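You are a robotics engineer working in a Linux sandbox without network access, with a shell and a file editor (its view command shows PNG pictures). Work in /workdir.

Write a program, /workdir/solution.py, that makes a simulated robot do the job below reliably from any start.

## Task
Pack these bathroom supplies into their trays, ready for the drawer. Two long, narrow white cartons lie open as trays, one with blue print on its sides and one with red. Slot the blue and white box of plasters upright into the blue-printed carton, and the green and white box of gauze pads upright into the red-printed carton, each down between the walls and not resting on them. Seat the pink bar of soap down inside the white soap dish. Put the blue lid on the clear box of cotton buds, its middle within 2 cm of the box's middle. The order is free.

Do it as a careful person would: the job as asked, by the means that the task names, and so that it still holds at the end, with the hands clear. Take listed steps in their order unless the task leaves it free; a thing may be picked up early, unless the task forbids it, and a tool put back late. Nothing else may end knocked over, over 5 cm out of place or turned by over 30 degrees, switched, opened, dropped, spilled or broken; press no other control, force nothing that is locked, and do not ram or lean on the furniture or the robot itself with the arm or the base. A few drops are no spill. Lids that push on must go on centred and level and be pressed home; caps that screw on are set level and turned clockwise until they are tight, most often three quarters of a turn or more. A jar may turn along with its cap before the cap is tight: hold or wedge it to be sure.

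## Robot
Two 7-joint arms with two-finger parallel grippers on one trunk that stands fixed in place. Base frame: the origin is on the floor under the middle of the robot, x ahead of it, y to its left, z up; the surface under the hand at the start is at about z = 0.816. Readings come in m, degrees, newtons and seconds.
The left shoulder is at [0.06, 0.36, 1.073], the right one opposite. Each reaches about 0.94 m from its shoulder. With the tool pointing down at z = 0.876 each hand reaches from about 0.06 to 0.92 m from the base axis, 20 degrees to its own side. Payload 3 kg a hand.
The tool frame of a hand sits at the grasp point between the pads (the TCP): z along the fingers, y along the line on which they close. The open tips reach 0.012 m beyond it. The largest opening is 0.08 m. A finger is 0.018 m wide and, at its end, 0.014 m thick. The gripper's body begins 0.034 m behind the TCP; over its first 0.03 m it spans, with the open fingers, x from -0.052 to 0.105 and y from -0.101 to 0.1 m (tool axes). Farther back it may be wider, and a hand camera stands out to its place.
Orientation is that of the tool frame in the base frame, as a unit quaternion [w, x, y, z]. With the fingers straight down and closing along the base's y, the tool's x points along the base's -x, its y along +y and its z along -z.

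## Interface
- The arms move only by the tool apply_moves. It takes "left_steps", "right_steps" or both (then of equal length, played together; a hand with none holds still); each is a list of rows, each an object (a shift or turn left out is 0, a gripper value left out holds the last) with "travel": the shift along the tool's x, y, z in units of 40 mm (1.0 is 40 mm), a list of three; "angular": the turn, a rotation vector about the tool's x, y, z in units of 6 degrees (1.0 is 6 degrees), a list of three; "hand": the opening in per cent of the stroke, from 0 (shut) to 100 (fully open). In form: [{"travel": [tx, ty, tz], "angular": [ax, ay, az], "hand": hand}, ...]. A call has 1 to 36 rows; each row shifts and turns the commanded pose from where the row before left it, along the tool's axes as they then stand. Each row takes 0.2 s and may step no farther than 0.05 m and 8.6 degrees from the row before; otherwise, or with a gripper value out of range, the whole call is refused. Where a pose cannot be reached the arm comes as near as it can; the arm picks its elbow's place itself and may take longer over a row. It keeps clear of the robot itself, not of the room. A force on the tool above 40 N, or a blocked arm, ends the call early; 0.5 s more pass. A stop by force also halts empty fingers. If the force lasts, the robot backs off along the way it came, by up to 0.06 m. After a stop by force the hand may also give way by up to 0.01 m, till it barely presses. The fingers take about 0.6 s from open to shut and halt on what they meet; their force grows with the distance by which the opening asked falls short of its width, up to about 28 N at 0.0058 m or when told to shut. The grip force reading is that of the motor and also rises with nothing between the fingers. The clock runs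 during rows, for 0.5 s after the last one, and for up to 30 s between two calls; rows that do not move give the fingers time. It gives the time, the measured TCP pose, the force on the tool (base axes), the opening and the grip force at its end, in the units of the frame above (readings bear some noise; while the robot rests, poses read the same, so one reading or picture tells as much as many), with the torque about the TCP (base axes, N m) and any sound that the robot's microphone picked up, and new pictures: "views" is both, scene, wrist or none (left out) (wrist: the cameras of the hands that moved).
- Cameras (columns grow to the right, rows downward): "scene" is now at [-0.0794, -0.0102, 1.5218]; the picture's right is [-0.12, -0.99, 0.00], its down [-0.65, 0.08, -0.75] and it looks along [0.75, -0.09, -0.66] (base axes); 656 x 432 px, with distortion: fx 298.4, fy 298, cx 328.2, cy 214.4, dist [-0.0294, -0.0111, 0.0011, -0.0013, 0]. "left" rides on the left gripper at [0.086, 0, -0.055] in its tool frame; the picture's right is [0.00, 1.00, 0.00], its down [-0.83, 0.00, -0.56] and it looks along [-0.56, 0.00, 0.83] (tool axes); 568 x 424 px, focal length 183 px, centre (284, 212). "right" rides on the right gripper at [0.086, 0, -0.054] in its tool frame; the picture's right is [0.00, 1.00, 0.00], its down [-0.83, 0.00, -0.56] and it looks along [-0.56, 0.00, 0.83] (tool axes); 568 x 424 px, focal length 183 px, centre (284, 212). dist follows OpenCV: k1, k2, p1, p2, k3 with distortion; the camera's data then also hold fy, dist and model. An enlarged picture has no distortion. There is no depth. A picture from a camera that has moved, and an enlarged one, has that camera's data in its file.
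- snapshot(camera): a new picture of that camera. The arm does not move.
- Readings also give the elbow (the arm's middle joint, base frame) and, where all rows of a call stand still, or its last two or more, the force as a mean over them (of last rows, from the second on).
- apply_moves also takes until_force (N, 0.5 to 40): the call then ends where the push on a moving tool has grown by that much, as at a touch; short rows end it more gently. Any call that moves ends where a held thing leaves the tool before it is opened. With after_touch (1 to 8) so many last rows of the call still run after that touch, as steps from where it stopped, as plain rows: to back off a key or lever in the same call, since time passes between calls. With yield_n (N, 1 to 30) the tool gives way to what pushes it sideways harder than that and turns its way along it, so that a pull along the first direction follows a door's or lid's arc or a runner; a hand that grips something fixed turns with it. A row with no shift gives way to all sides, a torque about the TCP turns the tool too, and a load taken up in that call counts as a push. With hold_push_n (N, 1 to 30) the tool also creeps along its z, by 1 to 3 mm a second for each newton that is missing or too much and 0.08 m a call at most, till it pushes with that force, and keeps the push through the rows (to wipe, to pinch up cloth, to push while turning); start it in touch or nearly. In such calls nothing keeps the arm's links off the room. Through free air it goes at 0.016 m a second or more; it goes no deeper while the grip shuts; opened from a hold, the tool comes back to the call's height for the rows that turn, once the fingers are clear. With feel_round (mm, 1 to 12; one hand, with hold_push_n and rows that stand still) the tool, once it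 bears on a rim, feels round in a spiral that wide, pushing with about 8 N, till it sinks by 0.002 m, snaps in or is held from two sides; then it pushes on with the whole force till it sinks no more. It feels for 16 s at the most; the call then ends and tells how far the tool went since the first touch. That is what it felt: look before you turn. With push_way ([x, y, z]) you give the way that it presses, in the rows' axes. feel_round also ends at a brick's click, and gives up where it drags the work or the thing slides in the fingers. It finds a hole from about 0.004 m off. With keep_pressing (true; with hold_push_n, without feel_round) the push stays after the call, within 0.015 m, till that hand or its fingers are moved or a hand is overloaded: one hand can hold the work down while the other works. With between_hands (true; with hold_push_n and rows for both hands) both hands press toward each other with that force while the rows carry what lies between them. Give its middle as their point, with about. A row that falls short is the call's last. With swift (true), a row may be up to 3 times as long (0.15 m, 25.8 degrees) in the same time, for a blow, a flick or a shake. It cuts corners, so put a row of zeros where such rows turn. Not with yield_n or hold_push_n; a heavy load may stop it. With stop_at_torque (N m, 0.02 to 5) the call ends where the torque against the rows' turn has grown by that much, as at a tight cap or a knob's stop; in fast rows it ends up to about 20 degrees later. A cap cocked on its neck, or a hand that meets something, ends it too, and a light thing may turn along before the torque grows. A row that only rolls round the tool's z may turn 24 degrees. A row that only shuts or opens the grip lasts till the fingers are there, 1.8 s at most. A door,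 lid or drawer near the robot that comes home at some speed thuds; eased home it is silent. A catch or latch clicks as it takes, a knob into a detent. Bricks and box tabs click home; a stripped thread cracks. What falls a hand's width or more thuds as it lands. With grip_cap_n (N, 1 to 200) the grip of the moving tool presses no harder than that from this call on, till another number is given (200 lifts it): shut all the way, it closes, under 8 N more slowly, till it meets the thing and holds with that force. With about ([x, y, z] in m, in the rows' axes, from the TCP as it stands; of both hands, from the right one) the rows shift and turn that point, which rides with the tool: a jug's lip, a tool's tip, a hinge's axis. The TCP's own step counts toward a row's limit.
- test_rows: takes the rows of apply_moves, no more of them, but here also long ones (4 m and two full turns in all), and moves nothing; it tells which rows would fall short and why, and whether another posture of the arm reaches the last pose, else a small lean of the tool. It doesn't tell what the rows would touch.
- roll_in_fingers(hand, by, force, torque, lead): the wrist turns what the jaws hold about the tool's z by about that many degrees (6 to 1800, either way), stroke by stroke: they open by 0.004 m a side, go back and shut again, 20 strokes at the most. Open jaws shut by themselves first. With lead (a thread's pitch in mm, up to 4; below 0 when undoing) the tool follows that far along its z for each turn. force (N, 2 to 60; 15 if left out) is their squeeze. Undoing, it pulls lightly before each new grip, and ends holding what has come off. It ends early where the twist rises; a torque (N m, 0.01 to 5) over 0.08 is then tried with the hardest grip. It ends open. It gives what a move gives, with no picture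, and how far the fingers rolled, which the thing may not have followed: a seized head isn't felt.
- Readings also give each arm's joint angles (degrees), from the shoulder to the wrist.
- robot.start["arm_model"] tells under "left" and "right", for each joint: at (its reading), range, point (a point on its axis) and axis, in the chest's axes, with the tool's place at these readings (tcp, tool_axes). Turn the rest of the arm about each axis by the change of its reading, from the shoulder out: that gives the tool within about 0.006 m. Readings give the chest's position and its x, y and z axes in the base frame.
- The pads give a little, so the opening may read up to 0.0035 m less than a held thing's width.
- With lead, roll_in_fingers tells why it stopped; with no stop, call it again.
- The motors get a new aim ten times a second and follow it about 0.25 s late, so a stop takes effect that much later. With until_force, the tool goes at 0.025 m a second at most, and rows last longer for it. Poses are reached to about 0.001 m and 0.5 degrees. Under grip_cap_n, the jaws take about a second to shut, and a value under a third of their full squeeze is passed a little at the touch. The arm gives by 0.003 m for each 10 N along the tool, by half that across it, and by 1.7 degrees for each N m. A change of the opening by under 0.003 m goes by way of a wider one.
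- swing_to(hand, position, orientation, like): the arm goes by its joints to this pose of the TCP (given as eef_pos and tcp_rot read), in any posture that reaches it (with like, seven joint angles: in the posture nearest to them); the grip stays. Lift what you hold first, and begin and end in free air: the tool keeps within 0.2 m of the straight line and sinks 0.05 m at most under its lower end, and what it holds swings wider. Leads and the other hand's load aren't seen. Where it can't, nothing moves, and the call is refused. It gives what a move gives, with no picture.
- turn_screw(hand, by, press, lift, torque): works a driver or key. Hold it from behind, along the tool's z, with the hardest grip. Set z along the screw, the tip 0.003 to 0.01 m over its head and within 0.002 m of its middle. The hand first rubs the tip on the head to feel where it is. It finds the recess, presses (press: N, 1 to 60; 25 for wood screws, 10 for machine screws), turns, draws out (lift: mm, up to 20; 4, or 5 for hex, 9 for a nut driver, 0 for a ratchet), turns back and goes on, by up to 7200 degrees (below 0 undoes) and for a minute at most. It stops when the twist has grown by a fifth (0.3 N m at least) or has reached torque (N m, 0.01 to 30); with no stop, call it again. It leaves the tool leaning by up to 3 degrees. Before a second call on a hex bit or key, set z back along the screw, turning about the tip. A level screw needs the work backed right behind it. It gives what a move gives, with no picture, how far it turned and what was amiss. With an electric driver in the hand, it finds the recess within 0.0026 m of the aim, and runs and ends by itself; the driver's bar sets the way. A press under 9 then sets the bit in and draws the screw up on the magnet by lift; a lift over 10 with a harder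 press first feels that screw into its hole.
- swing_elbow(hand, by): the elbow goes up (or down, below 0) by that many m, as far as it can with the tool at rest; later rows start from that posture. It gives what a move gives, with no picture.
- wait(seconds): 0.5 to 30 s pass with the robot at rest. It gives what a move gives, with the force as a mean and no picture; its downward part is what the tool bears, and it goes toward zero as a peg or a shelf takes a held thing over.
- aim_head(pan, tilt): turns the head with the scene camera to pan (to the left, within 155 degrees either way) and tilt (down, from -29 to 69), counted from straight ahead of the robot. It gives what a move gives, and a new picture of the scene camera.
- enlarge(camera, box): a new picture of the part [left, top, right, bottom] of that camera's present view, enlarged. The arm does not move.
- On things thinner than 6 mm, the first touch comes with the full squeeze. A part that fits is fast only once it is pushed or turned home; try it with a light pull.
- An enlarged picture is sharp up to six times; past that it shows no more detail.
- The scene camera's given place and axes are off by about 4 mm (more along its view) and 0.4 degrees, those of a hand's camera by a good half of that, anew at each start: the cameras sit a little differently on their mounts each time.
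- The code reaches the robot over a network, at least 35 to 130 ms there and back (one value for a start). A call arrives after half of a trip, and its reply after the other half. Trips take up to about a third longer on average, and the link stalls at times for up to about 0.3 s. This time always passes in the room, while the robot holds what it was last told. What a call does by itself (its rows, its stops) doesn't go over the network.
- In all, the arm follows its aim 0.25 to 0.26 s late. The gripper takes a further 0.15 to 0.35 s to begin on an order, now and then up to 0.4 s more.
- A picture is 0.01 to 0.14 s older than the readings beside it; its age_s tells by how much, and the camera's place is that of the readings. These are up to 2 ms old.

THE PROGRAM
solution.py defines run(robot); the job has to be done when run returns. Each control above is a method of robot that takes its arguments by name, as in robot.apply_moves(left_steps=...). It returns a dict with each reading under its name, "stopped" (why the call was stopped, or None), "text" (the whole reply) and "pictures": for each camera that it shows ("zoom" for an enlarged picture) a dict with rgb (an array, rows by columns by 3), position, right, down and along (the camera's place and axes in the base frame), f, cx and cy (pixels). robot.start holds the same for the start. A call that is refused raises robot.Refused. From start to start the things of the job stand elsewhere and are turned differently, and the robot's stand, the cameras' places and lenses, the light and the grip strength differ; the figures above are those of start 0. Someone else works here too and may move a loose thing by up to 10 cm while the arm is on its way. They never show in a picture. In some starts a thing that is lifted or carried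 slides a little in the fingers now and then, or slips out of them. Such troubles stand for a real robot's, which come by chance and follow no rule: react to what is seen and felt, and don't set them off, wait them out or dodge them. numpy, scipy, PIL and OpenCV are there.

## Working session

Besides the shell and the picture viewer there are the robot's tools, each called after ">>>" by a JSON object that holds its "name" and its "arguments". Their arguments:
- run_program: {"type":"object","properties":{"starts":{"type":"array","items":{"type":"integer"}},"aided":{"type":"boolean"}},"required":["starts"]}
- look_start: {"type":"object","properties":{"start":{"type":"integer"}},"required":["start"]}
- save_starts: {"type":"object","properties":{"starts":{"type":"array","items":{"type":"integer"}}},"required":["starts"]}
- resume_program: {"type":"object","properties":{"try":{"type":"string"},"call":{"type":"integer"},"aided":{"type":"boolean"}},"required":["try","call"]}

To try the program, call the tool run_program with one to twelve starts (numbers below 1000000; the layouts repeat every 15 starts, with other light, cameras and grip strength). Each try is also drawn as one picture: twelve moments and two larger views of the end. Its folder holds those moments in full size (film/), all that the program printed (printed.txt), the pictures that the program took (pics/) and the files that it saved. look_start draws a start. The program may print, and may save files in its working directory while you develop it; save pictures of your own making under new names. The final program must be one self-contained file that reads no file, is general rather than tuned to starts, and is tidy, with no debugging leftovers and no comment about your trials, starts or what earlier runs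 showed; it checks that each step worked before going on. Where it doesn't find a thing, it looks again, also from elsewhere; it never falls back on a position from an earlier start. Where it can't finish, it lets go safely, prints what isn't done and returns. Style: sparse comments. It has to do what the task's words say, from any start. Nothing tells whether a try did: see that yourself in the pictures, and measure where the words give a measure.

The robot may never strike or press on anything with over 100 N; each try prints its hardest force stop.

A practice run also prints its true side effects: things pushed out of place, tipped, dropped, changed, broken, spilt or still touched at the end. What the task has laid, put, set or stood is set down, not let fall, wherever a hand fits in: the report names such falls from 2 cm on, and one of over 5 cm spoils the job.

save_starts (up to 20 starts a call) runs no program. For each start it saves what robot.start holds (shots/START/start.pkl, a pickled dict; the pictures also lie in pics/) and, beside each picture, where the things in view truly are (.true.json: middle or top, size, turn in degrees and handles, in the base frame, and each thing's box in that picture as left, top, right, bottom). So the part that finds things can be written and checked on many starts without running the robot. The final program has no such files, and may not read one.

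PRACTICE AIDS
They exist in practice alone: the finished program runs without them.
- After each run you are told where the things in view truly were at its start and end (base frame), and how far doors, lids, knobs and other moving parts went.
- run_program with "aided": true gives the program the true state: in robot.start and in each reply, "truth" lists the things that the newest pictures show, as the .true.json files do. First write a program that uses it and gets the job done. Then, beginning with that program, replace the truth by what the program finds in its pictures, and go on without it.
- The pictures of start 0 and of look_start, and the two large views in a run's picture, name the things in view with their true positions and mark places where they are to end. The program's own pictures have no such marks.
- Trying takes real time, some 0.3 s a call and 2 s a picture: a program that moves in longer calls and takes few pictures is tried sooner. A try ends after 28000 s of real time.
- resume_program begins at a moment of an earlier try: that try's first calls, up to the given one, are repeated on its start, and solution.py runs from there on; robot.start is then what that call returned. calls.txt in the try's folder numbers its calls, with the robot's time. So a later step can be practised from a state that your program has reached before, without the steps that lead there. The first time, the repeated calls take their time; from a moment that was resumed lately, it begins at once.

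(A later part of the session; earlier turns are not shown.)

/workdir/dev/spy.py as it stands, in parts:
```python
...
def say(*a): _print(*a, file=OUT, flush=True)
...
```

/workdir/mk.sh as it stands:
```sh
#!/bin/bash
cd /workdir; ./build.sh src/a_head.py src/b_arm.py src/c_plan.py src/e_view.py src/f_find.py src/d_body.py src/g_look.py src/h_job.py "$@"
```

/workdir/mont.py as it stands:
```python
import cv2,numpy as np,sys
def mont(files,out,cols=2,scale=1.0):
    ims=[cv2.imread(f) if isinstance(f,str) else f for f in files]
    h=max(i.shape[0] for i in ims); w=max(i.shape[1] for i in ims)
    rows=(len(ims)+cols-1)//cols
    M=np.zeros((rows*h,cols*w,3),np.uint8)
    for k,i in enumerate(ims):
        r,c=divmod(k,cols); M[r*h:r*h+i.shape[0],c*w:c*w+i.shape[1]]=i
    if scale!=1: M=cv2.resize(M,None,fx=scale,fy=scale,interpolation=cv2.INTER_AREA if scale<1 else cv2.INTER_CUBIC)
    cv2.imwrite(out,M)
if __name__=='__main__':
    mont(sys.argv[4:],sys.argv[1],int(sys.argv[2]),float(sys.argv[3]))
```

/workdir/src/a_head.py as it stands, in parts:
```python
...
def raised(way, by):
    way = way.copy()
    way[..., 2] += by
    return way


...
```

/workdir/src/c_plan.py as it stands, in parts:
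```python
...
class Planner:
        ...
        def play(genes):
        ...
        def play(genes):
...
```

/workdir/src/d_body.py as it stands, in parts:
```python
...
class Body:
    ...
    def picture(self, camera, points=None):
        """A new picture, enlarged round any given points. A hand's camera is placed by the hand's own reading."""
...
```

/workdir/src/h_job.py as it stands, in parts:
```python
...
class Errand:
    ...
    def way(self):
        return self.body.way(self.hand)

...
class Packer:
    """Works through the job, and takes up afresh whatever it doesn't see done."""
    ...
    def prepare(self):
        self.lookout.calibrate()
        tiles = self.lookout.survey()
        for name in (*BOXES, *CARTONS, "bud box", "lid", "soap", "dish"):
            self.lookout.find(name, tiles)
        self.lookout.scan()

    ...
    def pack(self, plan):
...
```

```bash
cd /workdir && cat dev/spy.py dev/drop.py dev/t1.py dev/sum.sh dev/res.py dev/x6.py dev/vlog.py; ls runs | tail -20; ls runs/* -d | wc -l; df -h /workdir | tail -1
```

```text
# ---- dev only: logging
import pickle, time, inspect as _inspect, traceback
OUT = open('out.txt', 'w')
_print = print
def print(*a): _print(*a); _print('>>', *a, file=OUT, flush=True)
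def say(*a): _print(*a, file=OUT, flush=True)
np.set_printoptions(precision=1, suppress=True, linewidth=200)
NAMES = {'box of plasters': 'plasters', 'box of gauze pads': 'gauze', 'cotton bud box lid': 'lid', 'bar of soap': 'soap', 'cotton bud box': 'bud box', 'soap dish': 'dish'}
LOG = []; TRUE = {}; OTHERS = {}; K = []; NCALL = [0]; PIC = [0]
def where():
    out, name = [], ''
    for f in _inspect.stack(0)[2:]:
        if f.function in ('inspect', 'survey', 'calibrate', 'scan', 'track', 'pick', 'check_hold', 'check_home', 'lower', 'withdraw', 'carry', 'look_round', 'guesses', 'release', 'put_back', 'drag'):
            L = f.frame.f_locals; return f.function + ' ' + str(L.get('name') or getattr(L.get('self'), 'name', ''))
    return ''
_call = Body.call
def call(self, control, **a):
    r = _call(self, control, **a); NCALL[0] += 1; tag = where().strip()
    for o in r.get('truth') or []:
        n = NAMES.get(o['name'])
        if o['name'] == 'toothpaste box' and 'centre' in o and K:
            cs = [k for k in CARTONS if k in TRUE] if all(k in TRUE for k in CARTONS) else []
            if cs: n = min(cs, key=lambda k: np.linalg.norm(np.array(TRUE[k]['centre']) - o['centre']))
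            elif all(k in K[0].things for k in CARTONS): n = min(CARTONS, key=lambda k: np.linalg.norm(K[0].things[k].p - o['centre']))
        if n == 'dish' and 'centre' not in o: o = dict(o, centre=[*o['top'][:2], 0.828])
        if n and 'centre' in o:
            if n in TRUE and np.linalg.norm(np.array(TRUE[n]['centre']) - o['centre']) > 0.0025 and not (ERR and TOPPLED.get(ERR[0].name, ERR[0].name) == n and ERR[0].held is not None):
                say('   MOVED', n, TRUE[n]['centre'], TRUE[n]['yaw'], '->', o['centre'], o['yaw'], o.get('tilt'), 'at', tag, self.state['time'])
            TRUE[n] = dict(o, seen=len(LOG))
    for cam, p in (r.get('pictures') or {}).items():
        cam = a.get('camera', cam)
        if cam in HANDS: p = dict(p, position=compose(self.pose(cam), self.mounts[cam]).p)
        LOG.append(dict(tag=tag, cam=cam, pic=p, call=NCALL[0], fix=self.fixes[cam].copy(), true=dict(TRUE), things={n: tuple(p) for n, p in K[0].things.items()} if K else {},
                        state={k: v for k, v in self.state.items() if k not in ('pictures', 'text', 'arm_model', 'truth')}))
    if r.get('stopped') and 'as much as was asked' not in r['stopped']: say('   STOP', tag, 'call', NCALL[0], r['stopped'][:110])
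    return r
Body.call = call
spy_drag = lambda s, r: f"F {s.body.state[s.hand + '_force']} went {(s.way() - s.plan.approach[-1])[:3] * 1e3}"
def off(n, p):
    if n in TOPPLED and p is not None and TOPPLED[n] in TRUE:
        o = TRUE[TOPPLED[n]]; return f"err {(p.p - o['centre']) @ p.R * 1e3} {wrap(heading(p.R @ about(2, np.pi / 2)) - o['yaw'] * DEG, np.pi) / DEG:.1f} tilt {np.arccos(p.R[2, 0]) / DEG:.0f}/{o.get('tilt')}"
    if n not in TRUE or p is None: return ''
    o = TRUE[n]; R = about(2, o['yaw'] * DEG)
    return f"err {(p.p - o['centre']) @ R * 1e3} {wrap(heading(p.R) - o['yaw'] * DEG, np.pi) / DEG:.1f} tilt {tilt_of(p) / DEG:.0f}/{o.get('tilt')}" + ('' if o['seen'] == len(LOG) - 1 else ' (old)')
FITS = []; ERR = []
_refine = refine
def refine(*a):
    f = _refine(*a); FITS.append(f); return f
def spy(cls, method, after):
    old = getattr(cls, method)
    def new(self, *a, **k):
        del FITS[:]; t = time.process_time()
        try: r = old(self, *a, **k)
        except Setback as e:
            say(f'  {method} failed #{len(LOG) - 1} call {NCALL[0]}:', e, [f'{f.score:.2f}/{f.share:.2f}' for f in FITS[-3:]]); raise
        say(f'  {method} #{len(LOG) - 1} c{NCALL[0]}', after(self, r, *a, **k), ' '.join(f'{f.score:.2f}/{f.share:.2f}' for f in FITS[-2:])); del FITS[:]
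        return r
    setattr(cls, method, new)
spy(Lookout, 'inspect', lambda s, r, n, g, *a: f"{n} {'NONE' if r is None else (r.p * 1e3).round()} {off(n, r)} best {max(f.score for f in FITS):.2f} |")
spy(Lookout, 'calibrate', lambda s, r: f"table {s.table:.4f}")
spy(Lookout, 'scan', lambda s, r: f"wall {s.wall:.3f} {len(s.cloud)}")
spy(Errand, 'track', lambda s, r: off(s.name, r))
spy(Errand, 'pick', lambda s, r: f"w {s.body.width(s.hand)} t {s.body.state['time']}")
spy(Errand, 'check_hold', lambda s, r: off(s.name, compose(s.body.pose(s.hand), s.held)) + f" held {s.held.p * 1e3}")
spy(Errand, 'drag', spy_drag)
spy(Errand, 'check_home', lambda s, r: '')
spy(Errand, 'lower', lambda s, r, seat: f"{r} miss {(s.way() - seat)[:3] * 1e3}")
spy(Packer, 'verify', lambda s, r, n: f"{n} {'DONE' if n in s.done else 'UNDONE'} t {s.body.state['time']}")
spy(Packer, 'plan', lambda s, r, n, *a, **k: f"PLAN {r.name if r else n} " + ('NONE' if r is None else f"DRAG {r.hand} cost {r.cost:.1f} gap {r.gap * 1e3:.0f} {r.drag[:2] * 1e3} way {r.approach[-1][3:] / DEG}" if r.drag is not None else f"{r.hand} cost {r.cost:.1f} gap {r.gap * 1e3:.0f} grasp {r.pick_genes[[1, 2, 4]] / DEG} tilt {r.carry_genes[2:4] / DEG} creep {r.carry_genes[11:13] * 1e3}"))
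_cal = calibrate
def calibrate(*a):
    r = _cal(*a); say('  cal', r[0] * 1e3, round(r[1], 4), r[2]); return r
_init, _einit = Packer.__init__, Errand.__init__
def init(self, robot): _init(self, robot); K.append(self)
def einit(self, *a): _einit(self, *a); ERR[:] = [self]
Packer.__init__, Errand.__init__ = init, einit
_run = run
def run(robot):
    try: _run(robot)
    except Exception: say(traceback.format_exc()); raise
    finally:
        say('END t', K[0].body.state['time'], 'cpu %.0f' % time.process_time(), 'pics', len(LOG), 'calls', NCALL[0])
        pickle.dump(LOG, open('log.pkl', 'wb'))
        L = K[0].lookout; pickle.dump(dict(table=L.table, wall=L.wall, cloud=L.cloud, fixes=K[0].body.fixes, first={n: tuple(p) for n, p in L.first_seen.items()}, start={k: v for k, v in robot.start.items()}), open('room.pkl', 'wb'))

# ---- dev only: let things go in mid carry
DROPPED = set(); STAGE = {}; DR = np.random.default_rng()
WHICH = ('soap', 'lid', 'gauze', 'plasters')
_call2 = Body.call
def call2(self, control, **a):
    key = next((k for k in a if k.endswith('_steps')), None)
    if control == 'apply_moves' and ERR and ERR[0].name in WHICH and ERR[0].name not in DROPPED and any(f.function == 'carry' for f in _inspect.stack(0)):
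        n = ERR[0].name; STAGE[n] = STAGE.get(n, 0) + 1
        if STAGE[n] >= 2:
            DROPPED.add(n); rows = a[key]; k = int(DR.integers(0, max(len(rows) - 4, 1)))
            rows[k]['hand'] = min(100, (self.width(ERR[0].hand) + 0.012) / 0.0008); rows = rows[:k + 5]
            r = _call2(self, control, **{key: rows + [{}] * 3}); self.call('apply_moves', **{key: [{'hand': 0}]}) if n == 'lid' else 0
            say('   DROP', n, 'row', k, 'of', len(a[key]), self.state[ERR[0].hand + '_eef_pos'])
            return dict(r, stopped='the held thing left the tool (dev)')
    return _call2(self, control, **a)
Body.call = call2
exec(open('/workdir/dev/data.py').read()); exec(parts('f_find'))
rng=np.random.default_rng(0)
def err(n,p,t):
    d=(p.p-t.p)@t.R*1e3; return np.r_[d[:2],wrap(heading(p.R)-heading(t.R),2*np.pi if n in BOXES else np.pi)/DEG]
def mk(e,n,held=None):
    v=View(e['pic'],e['fix'])
    if e['cam']!='scene': v.hide([place(tool(e),h) for h in hand_hulls(e['state'][e['cam']+'_grip_width'])])
    v.hide([outline(b,tpose(e,b),0.003) for b in BOXES if b!=n and b!=held and n not in BOXES and b in e['true']])
    if held: v.hide([outline(held,tpose(e,held),0.003)])
    return v
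if __name__=='__main__':
  kinds=sys.argv[1].split(','); names=sys.argv[2].split(',') if len(sys.argv)>2 else list(SIZE); R={}
  for r in RUNS:
    for i,e in enumerate(load(r)):
        kind,_,n=e['tag'].partition(' ')
        if kind not in kinds or n not in names: continue
        t=tpose(e,n); held={h:k for k,h in HOME.items()}[n] if kind=='drop' else None
        v=mk(e,n,held); t0=time.time()
        if kind in('above','final'): F=search(n,v,t.p+[0.013,-0.011,0],0.05,rng)
        else: F=[refine(n,nudged(t,np.array([0.002,-0.002,0,0,0,2*DEG])),[v],level_freedom(0.005,5),rng)]
        far=[f.score for f in F[1:] if np.linalg.norm(f.pose.p-F[0].pose.p)>0.01]
        R.setdefault((kind,n),[]).append(np.r_[err(n,F[0].pose,t),F[0].score,F[0].share,max(far+[0]),time.time()-t0,RUNS.index(r),i])
  for k,a in R.items():
    a=np.array(a); print(k,'mean',a[:,:3].mean(0),'sd',a[:,:3].std(0),'max',np.abs(a[:,:3]).max(0),'score %.2f..%.2f share %.2f rival %.2f t %.1f'%(a[:,3].min(),a[:,3].max(),a[:,4].min(),a[:,5].max(),a[:,6].mean()))
    if os.environ.get('V'): print(a)
#!/bin/bash
# usage: sum.sh run-prefix
for d in $(ls -dv /workdir/runs/$1_*); do echo "== $(basename $d)"; grep -E "DROP|DRAG|drag #|inspect.*(toppled|face)|MOVED|STOP|failed|NONE|UNDONE|NOT DONE|END|False|Trace|Error|>> [A-Z]" $d/out.txt | grep -vE "at (release|lower|withdraw) (soap|lid)|left the tool|pick failed" | cut -c1-170; done

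# ---- dev only: take up a logged try; set RUN (and CALL) before this part
def restore(robot):
    room = pickle.load(open(f'/workdir/runs/{RUN}/room.pkl', 'rb')); L = pickle.load(open(f'/workdir/runs/{RUN}/log.pkl', 'rb'))
    now = dict(robot.start); robot.start = room['start']
    P = Packer(robot); P.body.state.update(now); P.body.fixes.update(room['fixes'])
    P.lookout.table, P.lookout.wall, P.lookout.cloud = room['table'], room['wall'], room['cloud']
    e = [e for e in L if e['call'] <= CALL][-1]
    P.things.update({n: Pose(*p) for n, p in e['things'].items()}); TRUE.update(e['true'])
    P.lookout.first_seen.update({n: Pose(*p) for n, p in room.get('first', next(x for x in L if x['tag'] == 'scan')['things'] if any(x['tag'] == 'scan' for x in L) else {}).items()})
    P.body.aim_head(-12, 47)
    return P
def _run(robot):
    main(restore(robot))
RUN, CALL = '029_start12', 999
def main(P):
    P.done |= {'lid', 'gauze'}
    P.work(); print(P.done)
import sys,pickle; sys.path.insert(0,'.')
from mont import mont
import cv2
L=pickle.load(open(sys.argv[1]+'/log.pkl','rb'))
if len(sys.argv)<3:
    for i,e in enumerate(L): print(i,e['tag'],end=' | ')
else:
    ims=[]
    for i in sys.argv[4:]:
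        e=L[int(i)]; im=e['pic']['rgb'][...,::-1].copy(); cv2.putText(im,f"{i} {e['tag']}",(3,14),0,0.5,(0,255,255)); ims.append(im)
    mont(ims,'view/a.png',int(sys.argv[2]),float(sys.argv[3]))
022_start3
023_start3
024_start3
025_start1
026_start1
027_start10
027_start8
027_start9
028_start1
029_start11
029_start12
029_start13
029_start14
029_start3
029_start8
030_start12
031_start15
031_start16
031_start17
031_start27
63
/dev/vda        252G  5.7G   76G   7% /
```

```bash
cd /workdir && cp -r src src_v3 && cat > dev/x7.py <<'EOF'

# ---- dev only: drag test
def _run(robot):
    P = Packer(robot); P.prepare()
    for name in ('soap', 'lid', 'soap'):
        plan = P.plan(name, drag=True)
        if plan:
            say('before', TRUE[name]['centre'], TRUE[name]['yaw'])
            P.pack(plan)
            say('after', TRUE[name]['centre'], TRUE[name]['yaw'])
EOF
./mk.sh dev/spy.py dev/x7.py && echo ok
```

```text
1653 solution.py
ok
```

>>> {"name": "run_program", "arguments": {"starts": [12], "aided": true}}

```text
start 12: the program ran to its end; ended at 237 s after 126 calls; force stops 1, the hardest at 40 N; side effects: none; picture: runs/032_start12/film.png
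truly, at the start (base frame, m): box of plasters middle [0.328, 0.178, 0.868], turned -176.0 degrees; toothpaste box top [0.42, -0.02, 0.819], turned -90.0 degrees; box of gauze pads middle [0.307, -0.013, 0.868], turned -60.0 degrees; toothpaste box top [0.422, -0.284, 0.819], turned -97.0 degrees; bar of soap middle [0.833, -0.114, 0.831], turned 75.0 degrees; soap dish top [0.821, -0.281, 0.826], turned 160.0 degrees; cotton bud box lid middle [0.343, -0.486, 0.822], turned -90.0 degrees; cotton bud box middle [0.321, -0.161, 0.829], turned -168.0 degrees; tumbler middle [0.73, 0.13, 0.862], turned -90.0 degrees; toothbrush button middle [0.685, -0.33, 0.906], slid to -0.0 (shut 0.0, open 0.002); hairbrush middle [0.546, -0.46, 0.836], turned -96.0 degrees; toothbrush middle [0.6, 0.06, 0.824], turned -86.0 degrees; electric toothbrush middle [0.7, -0.33, 0.923], turned -90.0 degrees; toothbrush pot middle [0.77, 0.0, 0.866], turned -90.0 degrees; toothbrush middle [0.53, 0.05, 0.824], turned -95.0 degrees; toothpaste box middle [0.422, -0.284, 0.835], turned -97.0 degrees
truly, at the end (base frame, m): box of plasters middle [0.328, 0.178, 0.868], turned -176.0 degrees; toothpaste box top [0.42, -0.02, 0.819], turned -90.0 degrees; box of gauze pads middle [0.307, -0.013, 0.868], turned -60.0 degrees; toothpaste box top [0.422, -0.284, 0.819], turned -97.0 degrees; bar of soap middle [0.857, -0.075, 0.831], turned 85.0 degrees; soap dish top [0.821, -0.281, 0.826], turned 160.0 degrees; cotton bud box lid middle [0.346, -0.491, 0.822], turned -90.0 degrees; cotton bud box middle [0.321, -0.161, 0.829], turned -168.0 degrees; toothbrush button middle [0.685, -0.33, 0.906], slid to -0.0 (shut 0.0, open 0.002); electric toothbrush middle [0.7, -0.33, 0.923], turned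 -90.0 degrees; soap dish middle [0.821, -0.281, 0.828], turned 160.0 degrees; comb middle [0.54, -0.2, 0.818], turned -83.0 degrees; toothbrush charger middle [0.8, -0.43, 0.833], turned -90.0 degrees; hairbrush middle [0.546, -0.46, 0.836], turned -96.0 degrees; toothpaste box middle [0.422, -0.284, 0.835], turned -97.0 degrees; lid middle [0.92, -0.17, 0.864], turned -90.0 degrees
truly, parts that move: toothbrush button slides from 0 (shut) to 2 (open) mm: -0 at the start, -0 to -0 on the way, -0 at the end; hair dryer switch slides from 0 (shut) to 16 (open) mm: 0 at the start, 0 to 0 on the way, 0 at the end; top supply drawer slides from 0 (shut) to 400 (open) mm: 0 at the start, 0 to 0 on the way, 0 at the end
The soap: the fingers did not meet it.
```

```bash
cd /workdir && tail -n +12 runs/032_start12/out.txt | cut -c1-220; grep -n "" runs/032_start12/calls.txt | sed -n '66,126p' | cut -c1-200
```

```text
  scan #39 c72 wall 1.001 38908 
  plan #39 c72 PLAN soap DRAG right cost 7.7 gap 30 [ 3.7 13.4] way [-102.9    7.1  -16. ] 
before [0.833, -0.114, 0.831] 75.0
  track #40 c76 err [0.5 0.  0.4] -1.0 tilt 0/0 0.74/1.00
   MOVED soap [0.833, -0.114, 0.831] 75.0 -> [0.887, -0.031, 0.831] 85.0 0 at drag soap 135.3
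  drag failed #40 call 78: the fingers did not meet it []
>> The soap: the fingers did not meet it.
  inspect #41 c84 soap NONE  best 0.11 | 0.05/1.00 0.07/1.00
  inspect #44 c90 soap [887. -32. 831.] err [-0.9  0.4  0.4] -0.5 tilt 0/0 best 0.74 | 0.74/1.00 0.73/1.00
  inspect #45 c92 dish [ 820. -281.  828.] err [1.3 0.5 0.4] -0.1 tilt 0/0 best 0.77 | 0.35/1.00 0.28/1.00
  verify #45 c92 soap UNDONE t 159.1 
after [0.887, -0.031, 0.831] 85.0
  plan #45 c92 PLAN lid DRAG right cost 0.9 gap 44 [ 28.8 -40.8] way [-180.     5.9   12.8] 
before [0.343, -0.486, 0.822] -90.0
  track #46 c96 err [-0.1  0.4  0.4] -0.1 tilt 0/0 0.78/0.84
   MOVED lid [0.343, -0.486, 0.822] -90.0 -> [0.346, -0.491, 0.822] -90.0 0 at drag lid 177.8
   STOP drag lid call 99 stopped in row 4 (right hand): the force on the tool passed its limit at 40 N (the readings are from after the
  drag #46 c99 F [-0.1, -1.3, 1.3] went [ 2.3 -6.2  3.2] 
  inspect #48 c107 lid [ 347. -491.  822.] err [0.3 0.5 0.4] -0.0 tilt 0/0 best 0.80 | 0.80/1.00 0.79/1.00
  inspect #49 c109 bud box [ 320. -162.  829.] err [1.2 1.3 0.4] 0.0 tilt 0/0 best 0.83 | 0.65/1.00 0.59/1.00
  verify #49 c109 lid UNDONE t 194.2 
after [0.346, -0.491, 0.822] -90.0
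  plan #49 c109 PLAN soap DRAG right cost 19.2 gap 7 [-36.5 -51.4] way [-37.7  28.9 -23.4] 
before [0.887, -0.031, 0.831] 85.0
  track #50 c113 err [ 0.3 -0.7  0.4] 0.4 tilt 0/0 0.67/1.00
   MOVED soap [0.887, -0.031, 0.831] 85.0 -> [0.86, -0.075, 0.83] 85.0 0 at drag soap 218.2
  drag #50 c116 F [5.8, 1.9, 13.1] went [-28.  -43.7   6.6] 
   MOVED soap [0.86, -0.075, 0.83] 85.0 -> [0.857, -0.075, 0.831] 85.0 0 at withdraw soap 220.4
  inspect #52 c124 soap [857. -75. 831.] err [0.  0.4 0.4] -0.7 tilt 0/0 best 0.72 | 0.72/1.00 0.72/1.00
  inspect #53 c126 dish [ 820. -281.  828.] err [1.2 0.3 0.4] 0.1 tilt 0/0 best 0.78 | 0.35/1.00 0.40/1.00
  verify #53 c126 soap UNDONE t 236.5 
after [0.857, -0.075, 0.831] 85.0
END t 236.5 cpu 60 pics 54 calls 126
66:66 111.9 s snapshot
67:67 113.3 s apply_moves
68:68 113.3 s snapshot
69:69 114.7 s apply_moves
70:70 114.8 s snapshot
71:71 116.3 s apply_moves
72:72 116.4 s snapshot
73:73 126.1 s apply_moves
74:74 130.1 s swing_to
75:75 133.4 s apply_moves
76:76 133.5 s enlarge
77:77 135.3 s apply_moves
78:78 137.8 s apply_moves
79:79 140.0 s apply_moves
80:80 143.4 s apply_moves
81:81 145.7 s apply_moves
82:82 148.1 s swing_to
83:83 152.1 s apply_moves
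84:84 152.2 s enlarge
85:85 153.4 s apply_moves
86:86 153.5 s enlarge
87:87 154.9 s apply_moves
88:88 154.9 s enlarge
89:89 156.6 s apply_moves
90:90 156.7 s enlarge
91:91 159.1 s apply_moves
92:92 159.1 s enlarge
93:93 168.5 s apply_moves
94:94 170.4 s swing_to
95:95 172.8 s apply_moves
96:96 172.8 s enlarge
97:97 174.9 s apply_moves
98:98 176.7 s apply_moves
99:99 177.8 s apply_moves
100:100 180.0 s apply_moves
101:101 182.9 s apply_moves
102:102 184.9 s apply_moves
103:103 186.0 s swing_to
104:104 187.6 s apply_moves
105:105 187.7 s enlarge
106:106 189.6 s apply_moves
107:107 189.7 s enlarge
108:108 194.2 s apply_moves
109:109 194.2 s enlarge
110:110 202.2 s apply_moves
111:111 206.4 s swing_to
112:112 210.2 s apply_moves
113:113 210.3 s enlarge
114:114 212.3 s apply_moves
115:115 214.1 s apply_moves
116:116 218.2 s apply_moves
117:117 220.4 s apply_moves
118:118 223.6 s apply_moves
119:119 225.5 s apply_moves
120:120 228.3 s swing_to
121:121 232.5 s apply_moves
122:122 232.5 s enlarge
123:123 234.2 s apply_moves
124:124 234.3 s enlarge
125:125 236.5 s apply_moves
126:126 236.6 s enlarge
```

```bash
cd /workdir && cat runs/032_start12/printed.txt | tail -5; cat > dev/x8.py <<'EOF'
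RUN, CALL = '032_start12', 98
def main(P):
    b = P.body; h = 'right'
    say(b.state['text'][:600])
    w = b.way(h); d = np.array([0.0288, -0.0408, 0, 0, 0, 0])
    for k in range(1, 6):
        s = b.play({h: [raised(w + d * k / 10, -0.001)]}, 0.003)
        say(k, s, b.state[h + '_force'], (b.way(h) - w)[:3] * 1e3)
    b.picture(h)
    w = b.way(h)
    for k in range(1, 3):
        s = b.play({h: [b.way(h) + d / 4]}, 0.003, hold_push_n=6)
        say(k, s, b.state[h + '_force'], (b.way(h) - w)[:3] * 1e3)
    b.picture(h)
EOF
./mk.sh dev/spy.py dev/res.py dev/x8.py
```

```text
The soap: the fingers did not meet it.
1672 solution.py
```

>>> {"name": "resume_program", "arguments": {"try": "032_start12", "call": 98, "aided": true}}

```text
start 12: the program ran to its end; ended at 188 s after 10 calls; force stops 0; side effects: buds lid is still touched; picture: runs/033_start12/film.png
truly, at the start (base frame, m): box of plasters middle [0.328, 0.178, 0.868], turned -176.0 degrees; toothpaste box top [0.42, -0.02, 0.819], turned -90.0 degrees; box of gauze pads middle [0.307, -0.013, 0.868], turned -60.0 degrees; toothpaste box top [0.422, -0.284, 0.819], turned -97.0 degrees; bar of soap middle [0.833, -0.114, 0.831], turned 75.0 degrees; soap dish top [0.821, -0.281, 0.826], turned 160.0 degrees; cotton bud box lid middle [0.343, -0.486, 0.822], turned -90.0 degrees; cotton bud box middle [0.321, -0.161, 0.829], turned -168.0 degrees; tumbler middle [0.73, 0.13, 0.862], turned -90.0 degrees; toothbrush button middle [0.685, -0.33, 0.906], slid to -0.0 (shut 0.0, open 0.002); hairbrush middle [0.546, -0.46, 0.836], turned -96.0 degrees; toothbrush middle [0.6, 0.06, 0.824], turned -86.0 degrees; electric toothbrush middle [0.7, -0.33, 0.923], turned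 -90.0 degrees; toothbrush pot middle [0.77, 0.0, 0.866], turned -90.0 degrees; toothbrush middle [0.53, 0.05, 0.824], turned -95.0 degrees; toothpaste box middle [0.422, -0.284, 0.835], turned -97.0 degrees
truly, at the end (base frame, m): box of plasters middle [0.328, 0.178, 0.868], turned -176.0 degrees; toothpaste box top [0.42, -0.02, 0.819], turned -90.0 degrees; box of gauze pads middle [0.307, -0.013, 0.868], turned -60.0 degrees; toothpaste box top [0.422, -0.284, 0.819], turned -97.0 degrees; bar of soap middle [0.887, -0.031, 0.831], turned 85.0 degrees; soap dish top [0.821, -0.281, 0.826], turned 160.0 degrees; cotton bud box lid middle [0.37, -0.525, 0.822], turned -90.0 degrees; cotton bud box middle [0.321, -0.161, 0.829], turned -168.0 degrees; hairbrush middle [0.546, -0.46, 0.836], turned -96.0 degrees; top supply drawer middle [0.443, -0.637, 0.657], slid to 0.0 (shut 0.0, open 0.4); toothpaste box middle [0.422, -0.284, 0.835], turned -97.0 degrees; hair dryer middle [0.738, -0.649, 0.847], turned -90.0 degrees; cotton bud middle [0.326, -0.184, 0.822], turned -168.0 degrees; small plastic bowl middle [0.575, -0.815, 0.852], turned -90.0 degrees; cotton bud middle [0.326, -0.177, 0.822], turned -168.0 degrees; cotton bud middle [0.322, -0.172, 0.822], turned -168.0 degrees
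truly, parts that move: toothbrush button slides from 0 (shut) to 2 (open) mm: -0 at the start, -0 to -0 on the way, -0 at the end; hair dryer switch slides from 0 (shut) to 16 (open) mm: 0 at the start, 0 to 0 on the way, 0 at the end; top supply drawer slides from 0 (shut) to 400 (open) mm: 0 at the start, 0 to 0 on the way, 0 at the end
```

```bash
cd /workdir && cat runs/033_start12/out.txt | cut -c1-420; python3 dev/vlog.py runs/033_start12 2 1 1 2
```

```text
time: 177.0
left_eef_pos: [0.3601, 0.58, 1.1962]
left_tcp_rot: [0.001, 0.0, 1.0, -0.002]
left_force: [0.7, 0.0, 0.2]
left_torque: [0.02, 0.03, 0.0]
left_grip_width: 0.0801
left_finger_force: 0.1
left_joint angles: [-37.7, -34.0, 1.0, 132.9, 0.8, 81.1, -37.0]
left_elbow: [-0.0237, 0.2918, 1.3814]
right_eef_pos: [0.3449, -0.4881, 0.8434]
right_tcp_rot: [-0.112, -0.002, 0.992, 0.053]
right_force: [-0.2, 0.0, 0.2]
right_torque: [0.01, -0.01, 0.0]
right_grip_width: 0.0001
right_finger_force: 0.1
right_joint angles: [-24.5, -3.7, 0.3, 162.5, 0.4, 35.3, -24.8]
right_elbow: [0.1164, -0.3861, 1.3959]
c
   MOVED lid [0.343, -0.486, 0.822] -90.0 -> [0.346, -0.489, 0.822] -90.0 0 at  178.4
1 None [0.0, 1.2, 2.5] [ 3.9 -4.4 -0.2]
   MOVED lid [0.346, -0.489, 0.822] -90.0 -> [0.349, -0.492, 0.822] -90.0 0 at  179.7
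2 None [-2.2, 1.6, 6.7] [ 7.1 -8.  -0.1]
   MOVED lid [0.349, -0.492, 0.822] -90.0 -> [0.35, -0.496, 0.822] -90.0 0 at  181.1
3 None [-1.6, 3.1, 7.4] [  8.7 -11.7  -0.3]
   MOVED lid [0.35, -0.496, 0.822] -90.0 -> [0.353, -0.501, 0.822] -90.0 0 at  182.4
4 None [-2.1, 3.1, 10.1] [ 10.9 -16.5  -0.4]
   MOVED lid [0.353, -0.501, 0.822] -90.0 -> [0.355, -0.505, 0.822] -90.0 0 at  183.8
5 None [-2.2, 4.1, 11.5] [ 13.5 -20.5  -0.1]
   MOVED lid [0.355, -0.505, 0.822] -90.0 -> [0.363, -0.515, 0.822] -90.0 0 at  185.8
1 None [-1.8, 0.8, 7.3] [  7.9 -10.9   0. ]
   MOVED lid [0.363, -0.515, 0.822] -90.0 -> [0.37, -0.525, 0.822] -90.0 0 at  187.8
2 None [-1.1, 2.5, 6.9] [ 15.3 -20.8   0. ]
END t 187.8 cpu 1 pics 3 calls 10
```

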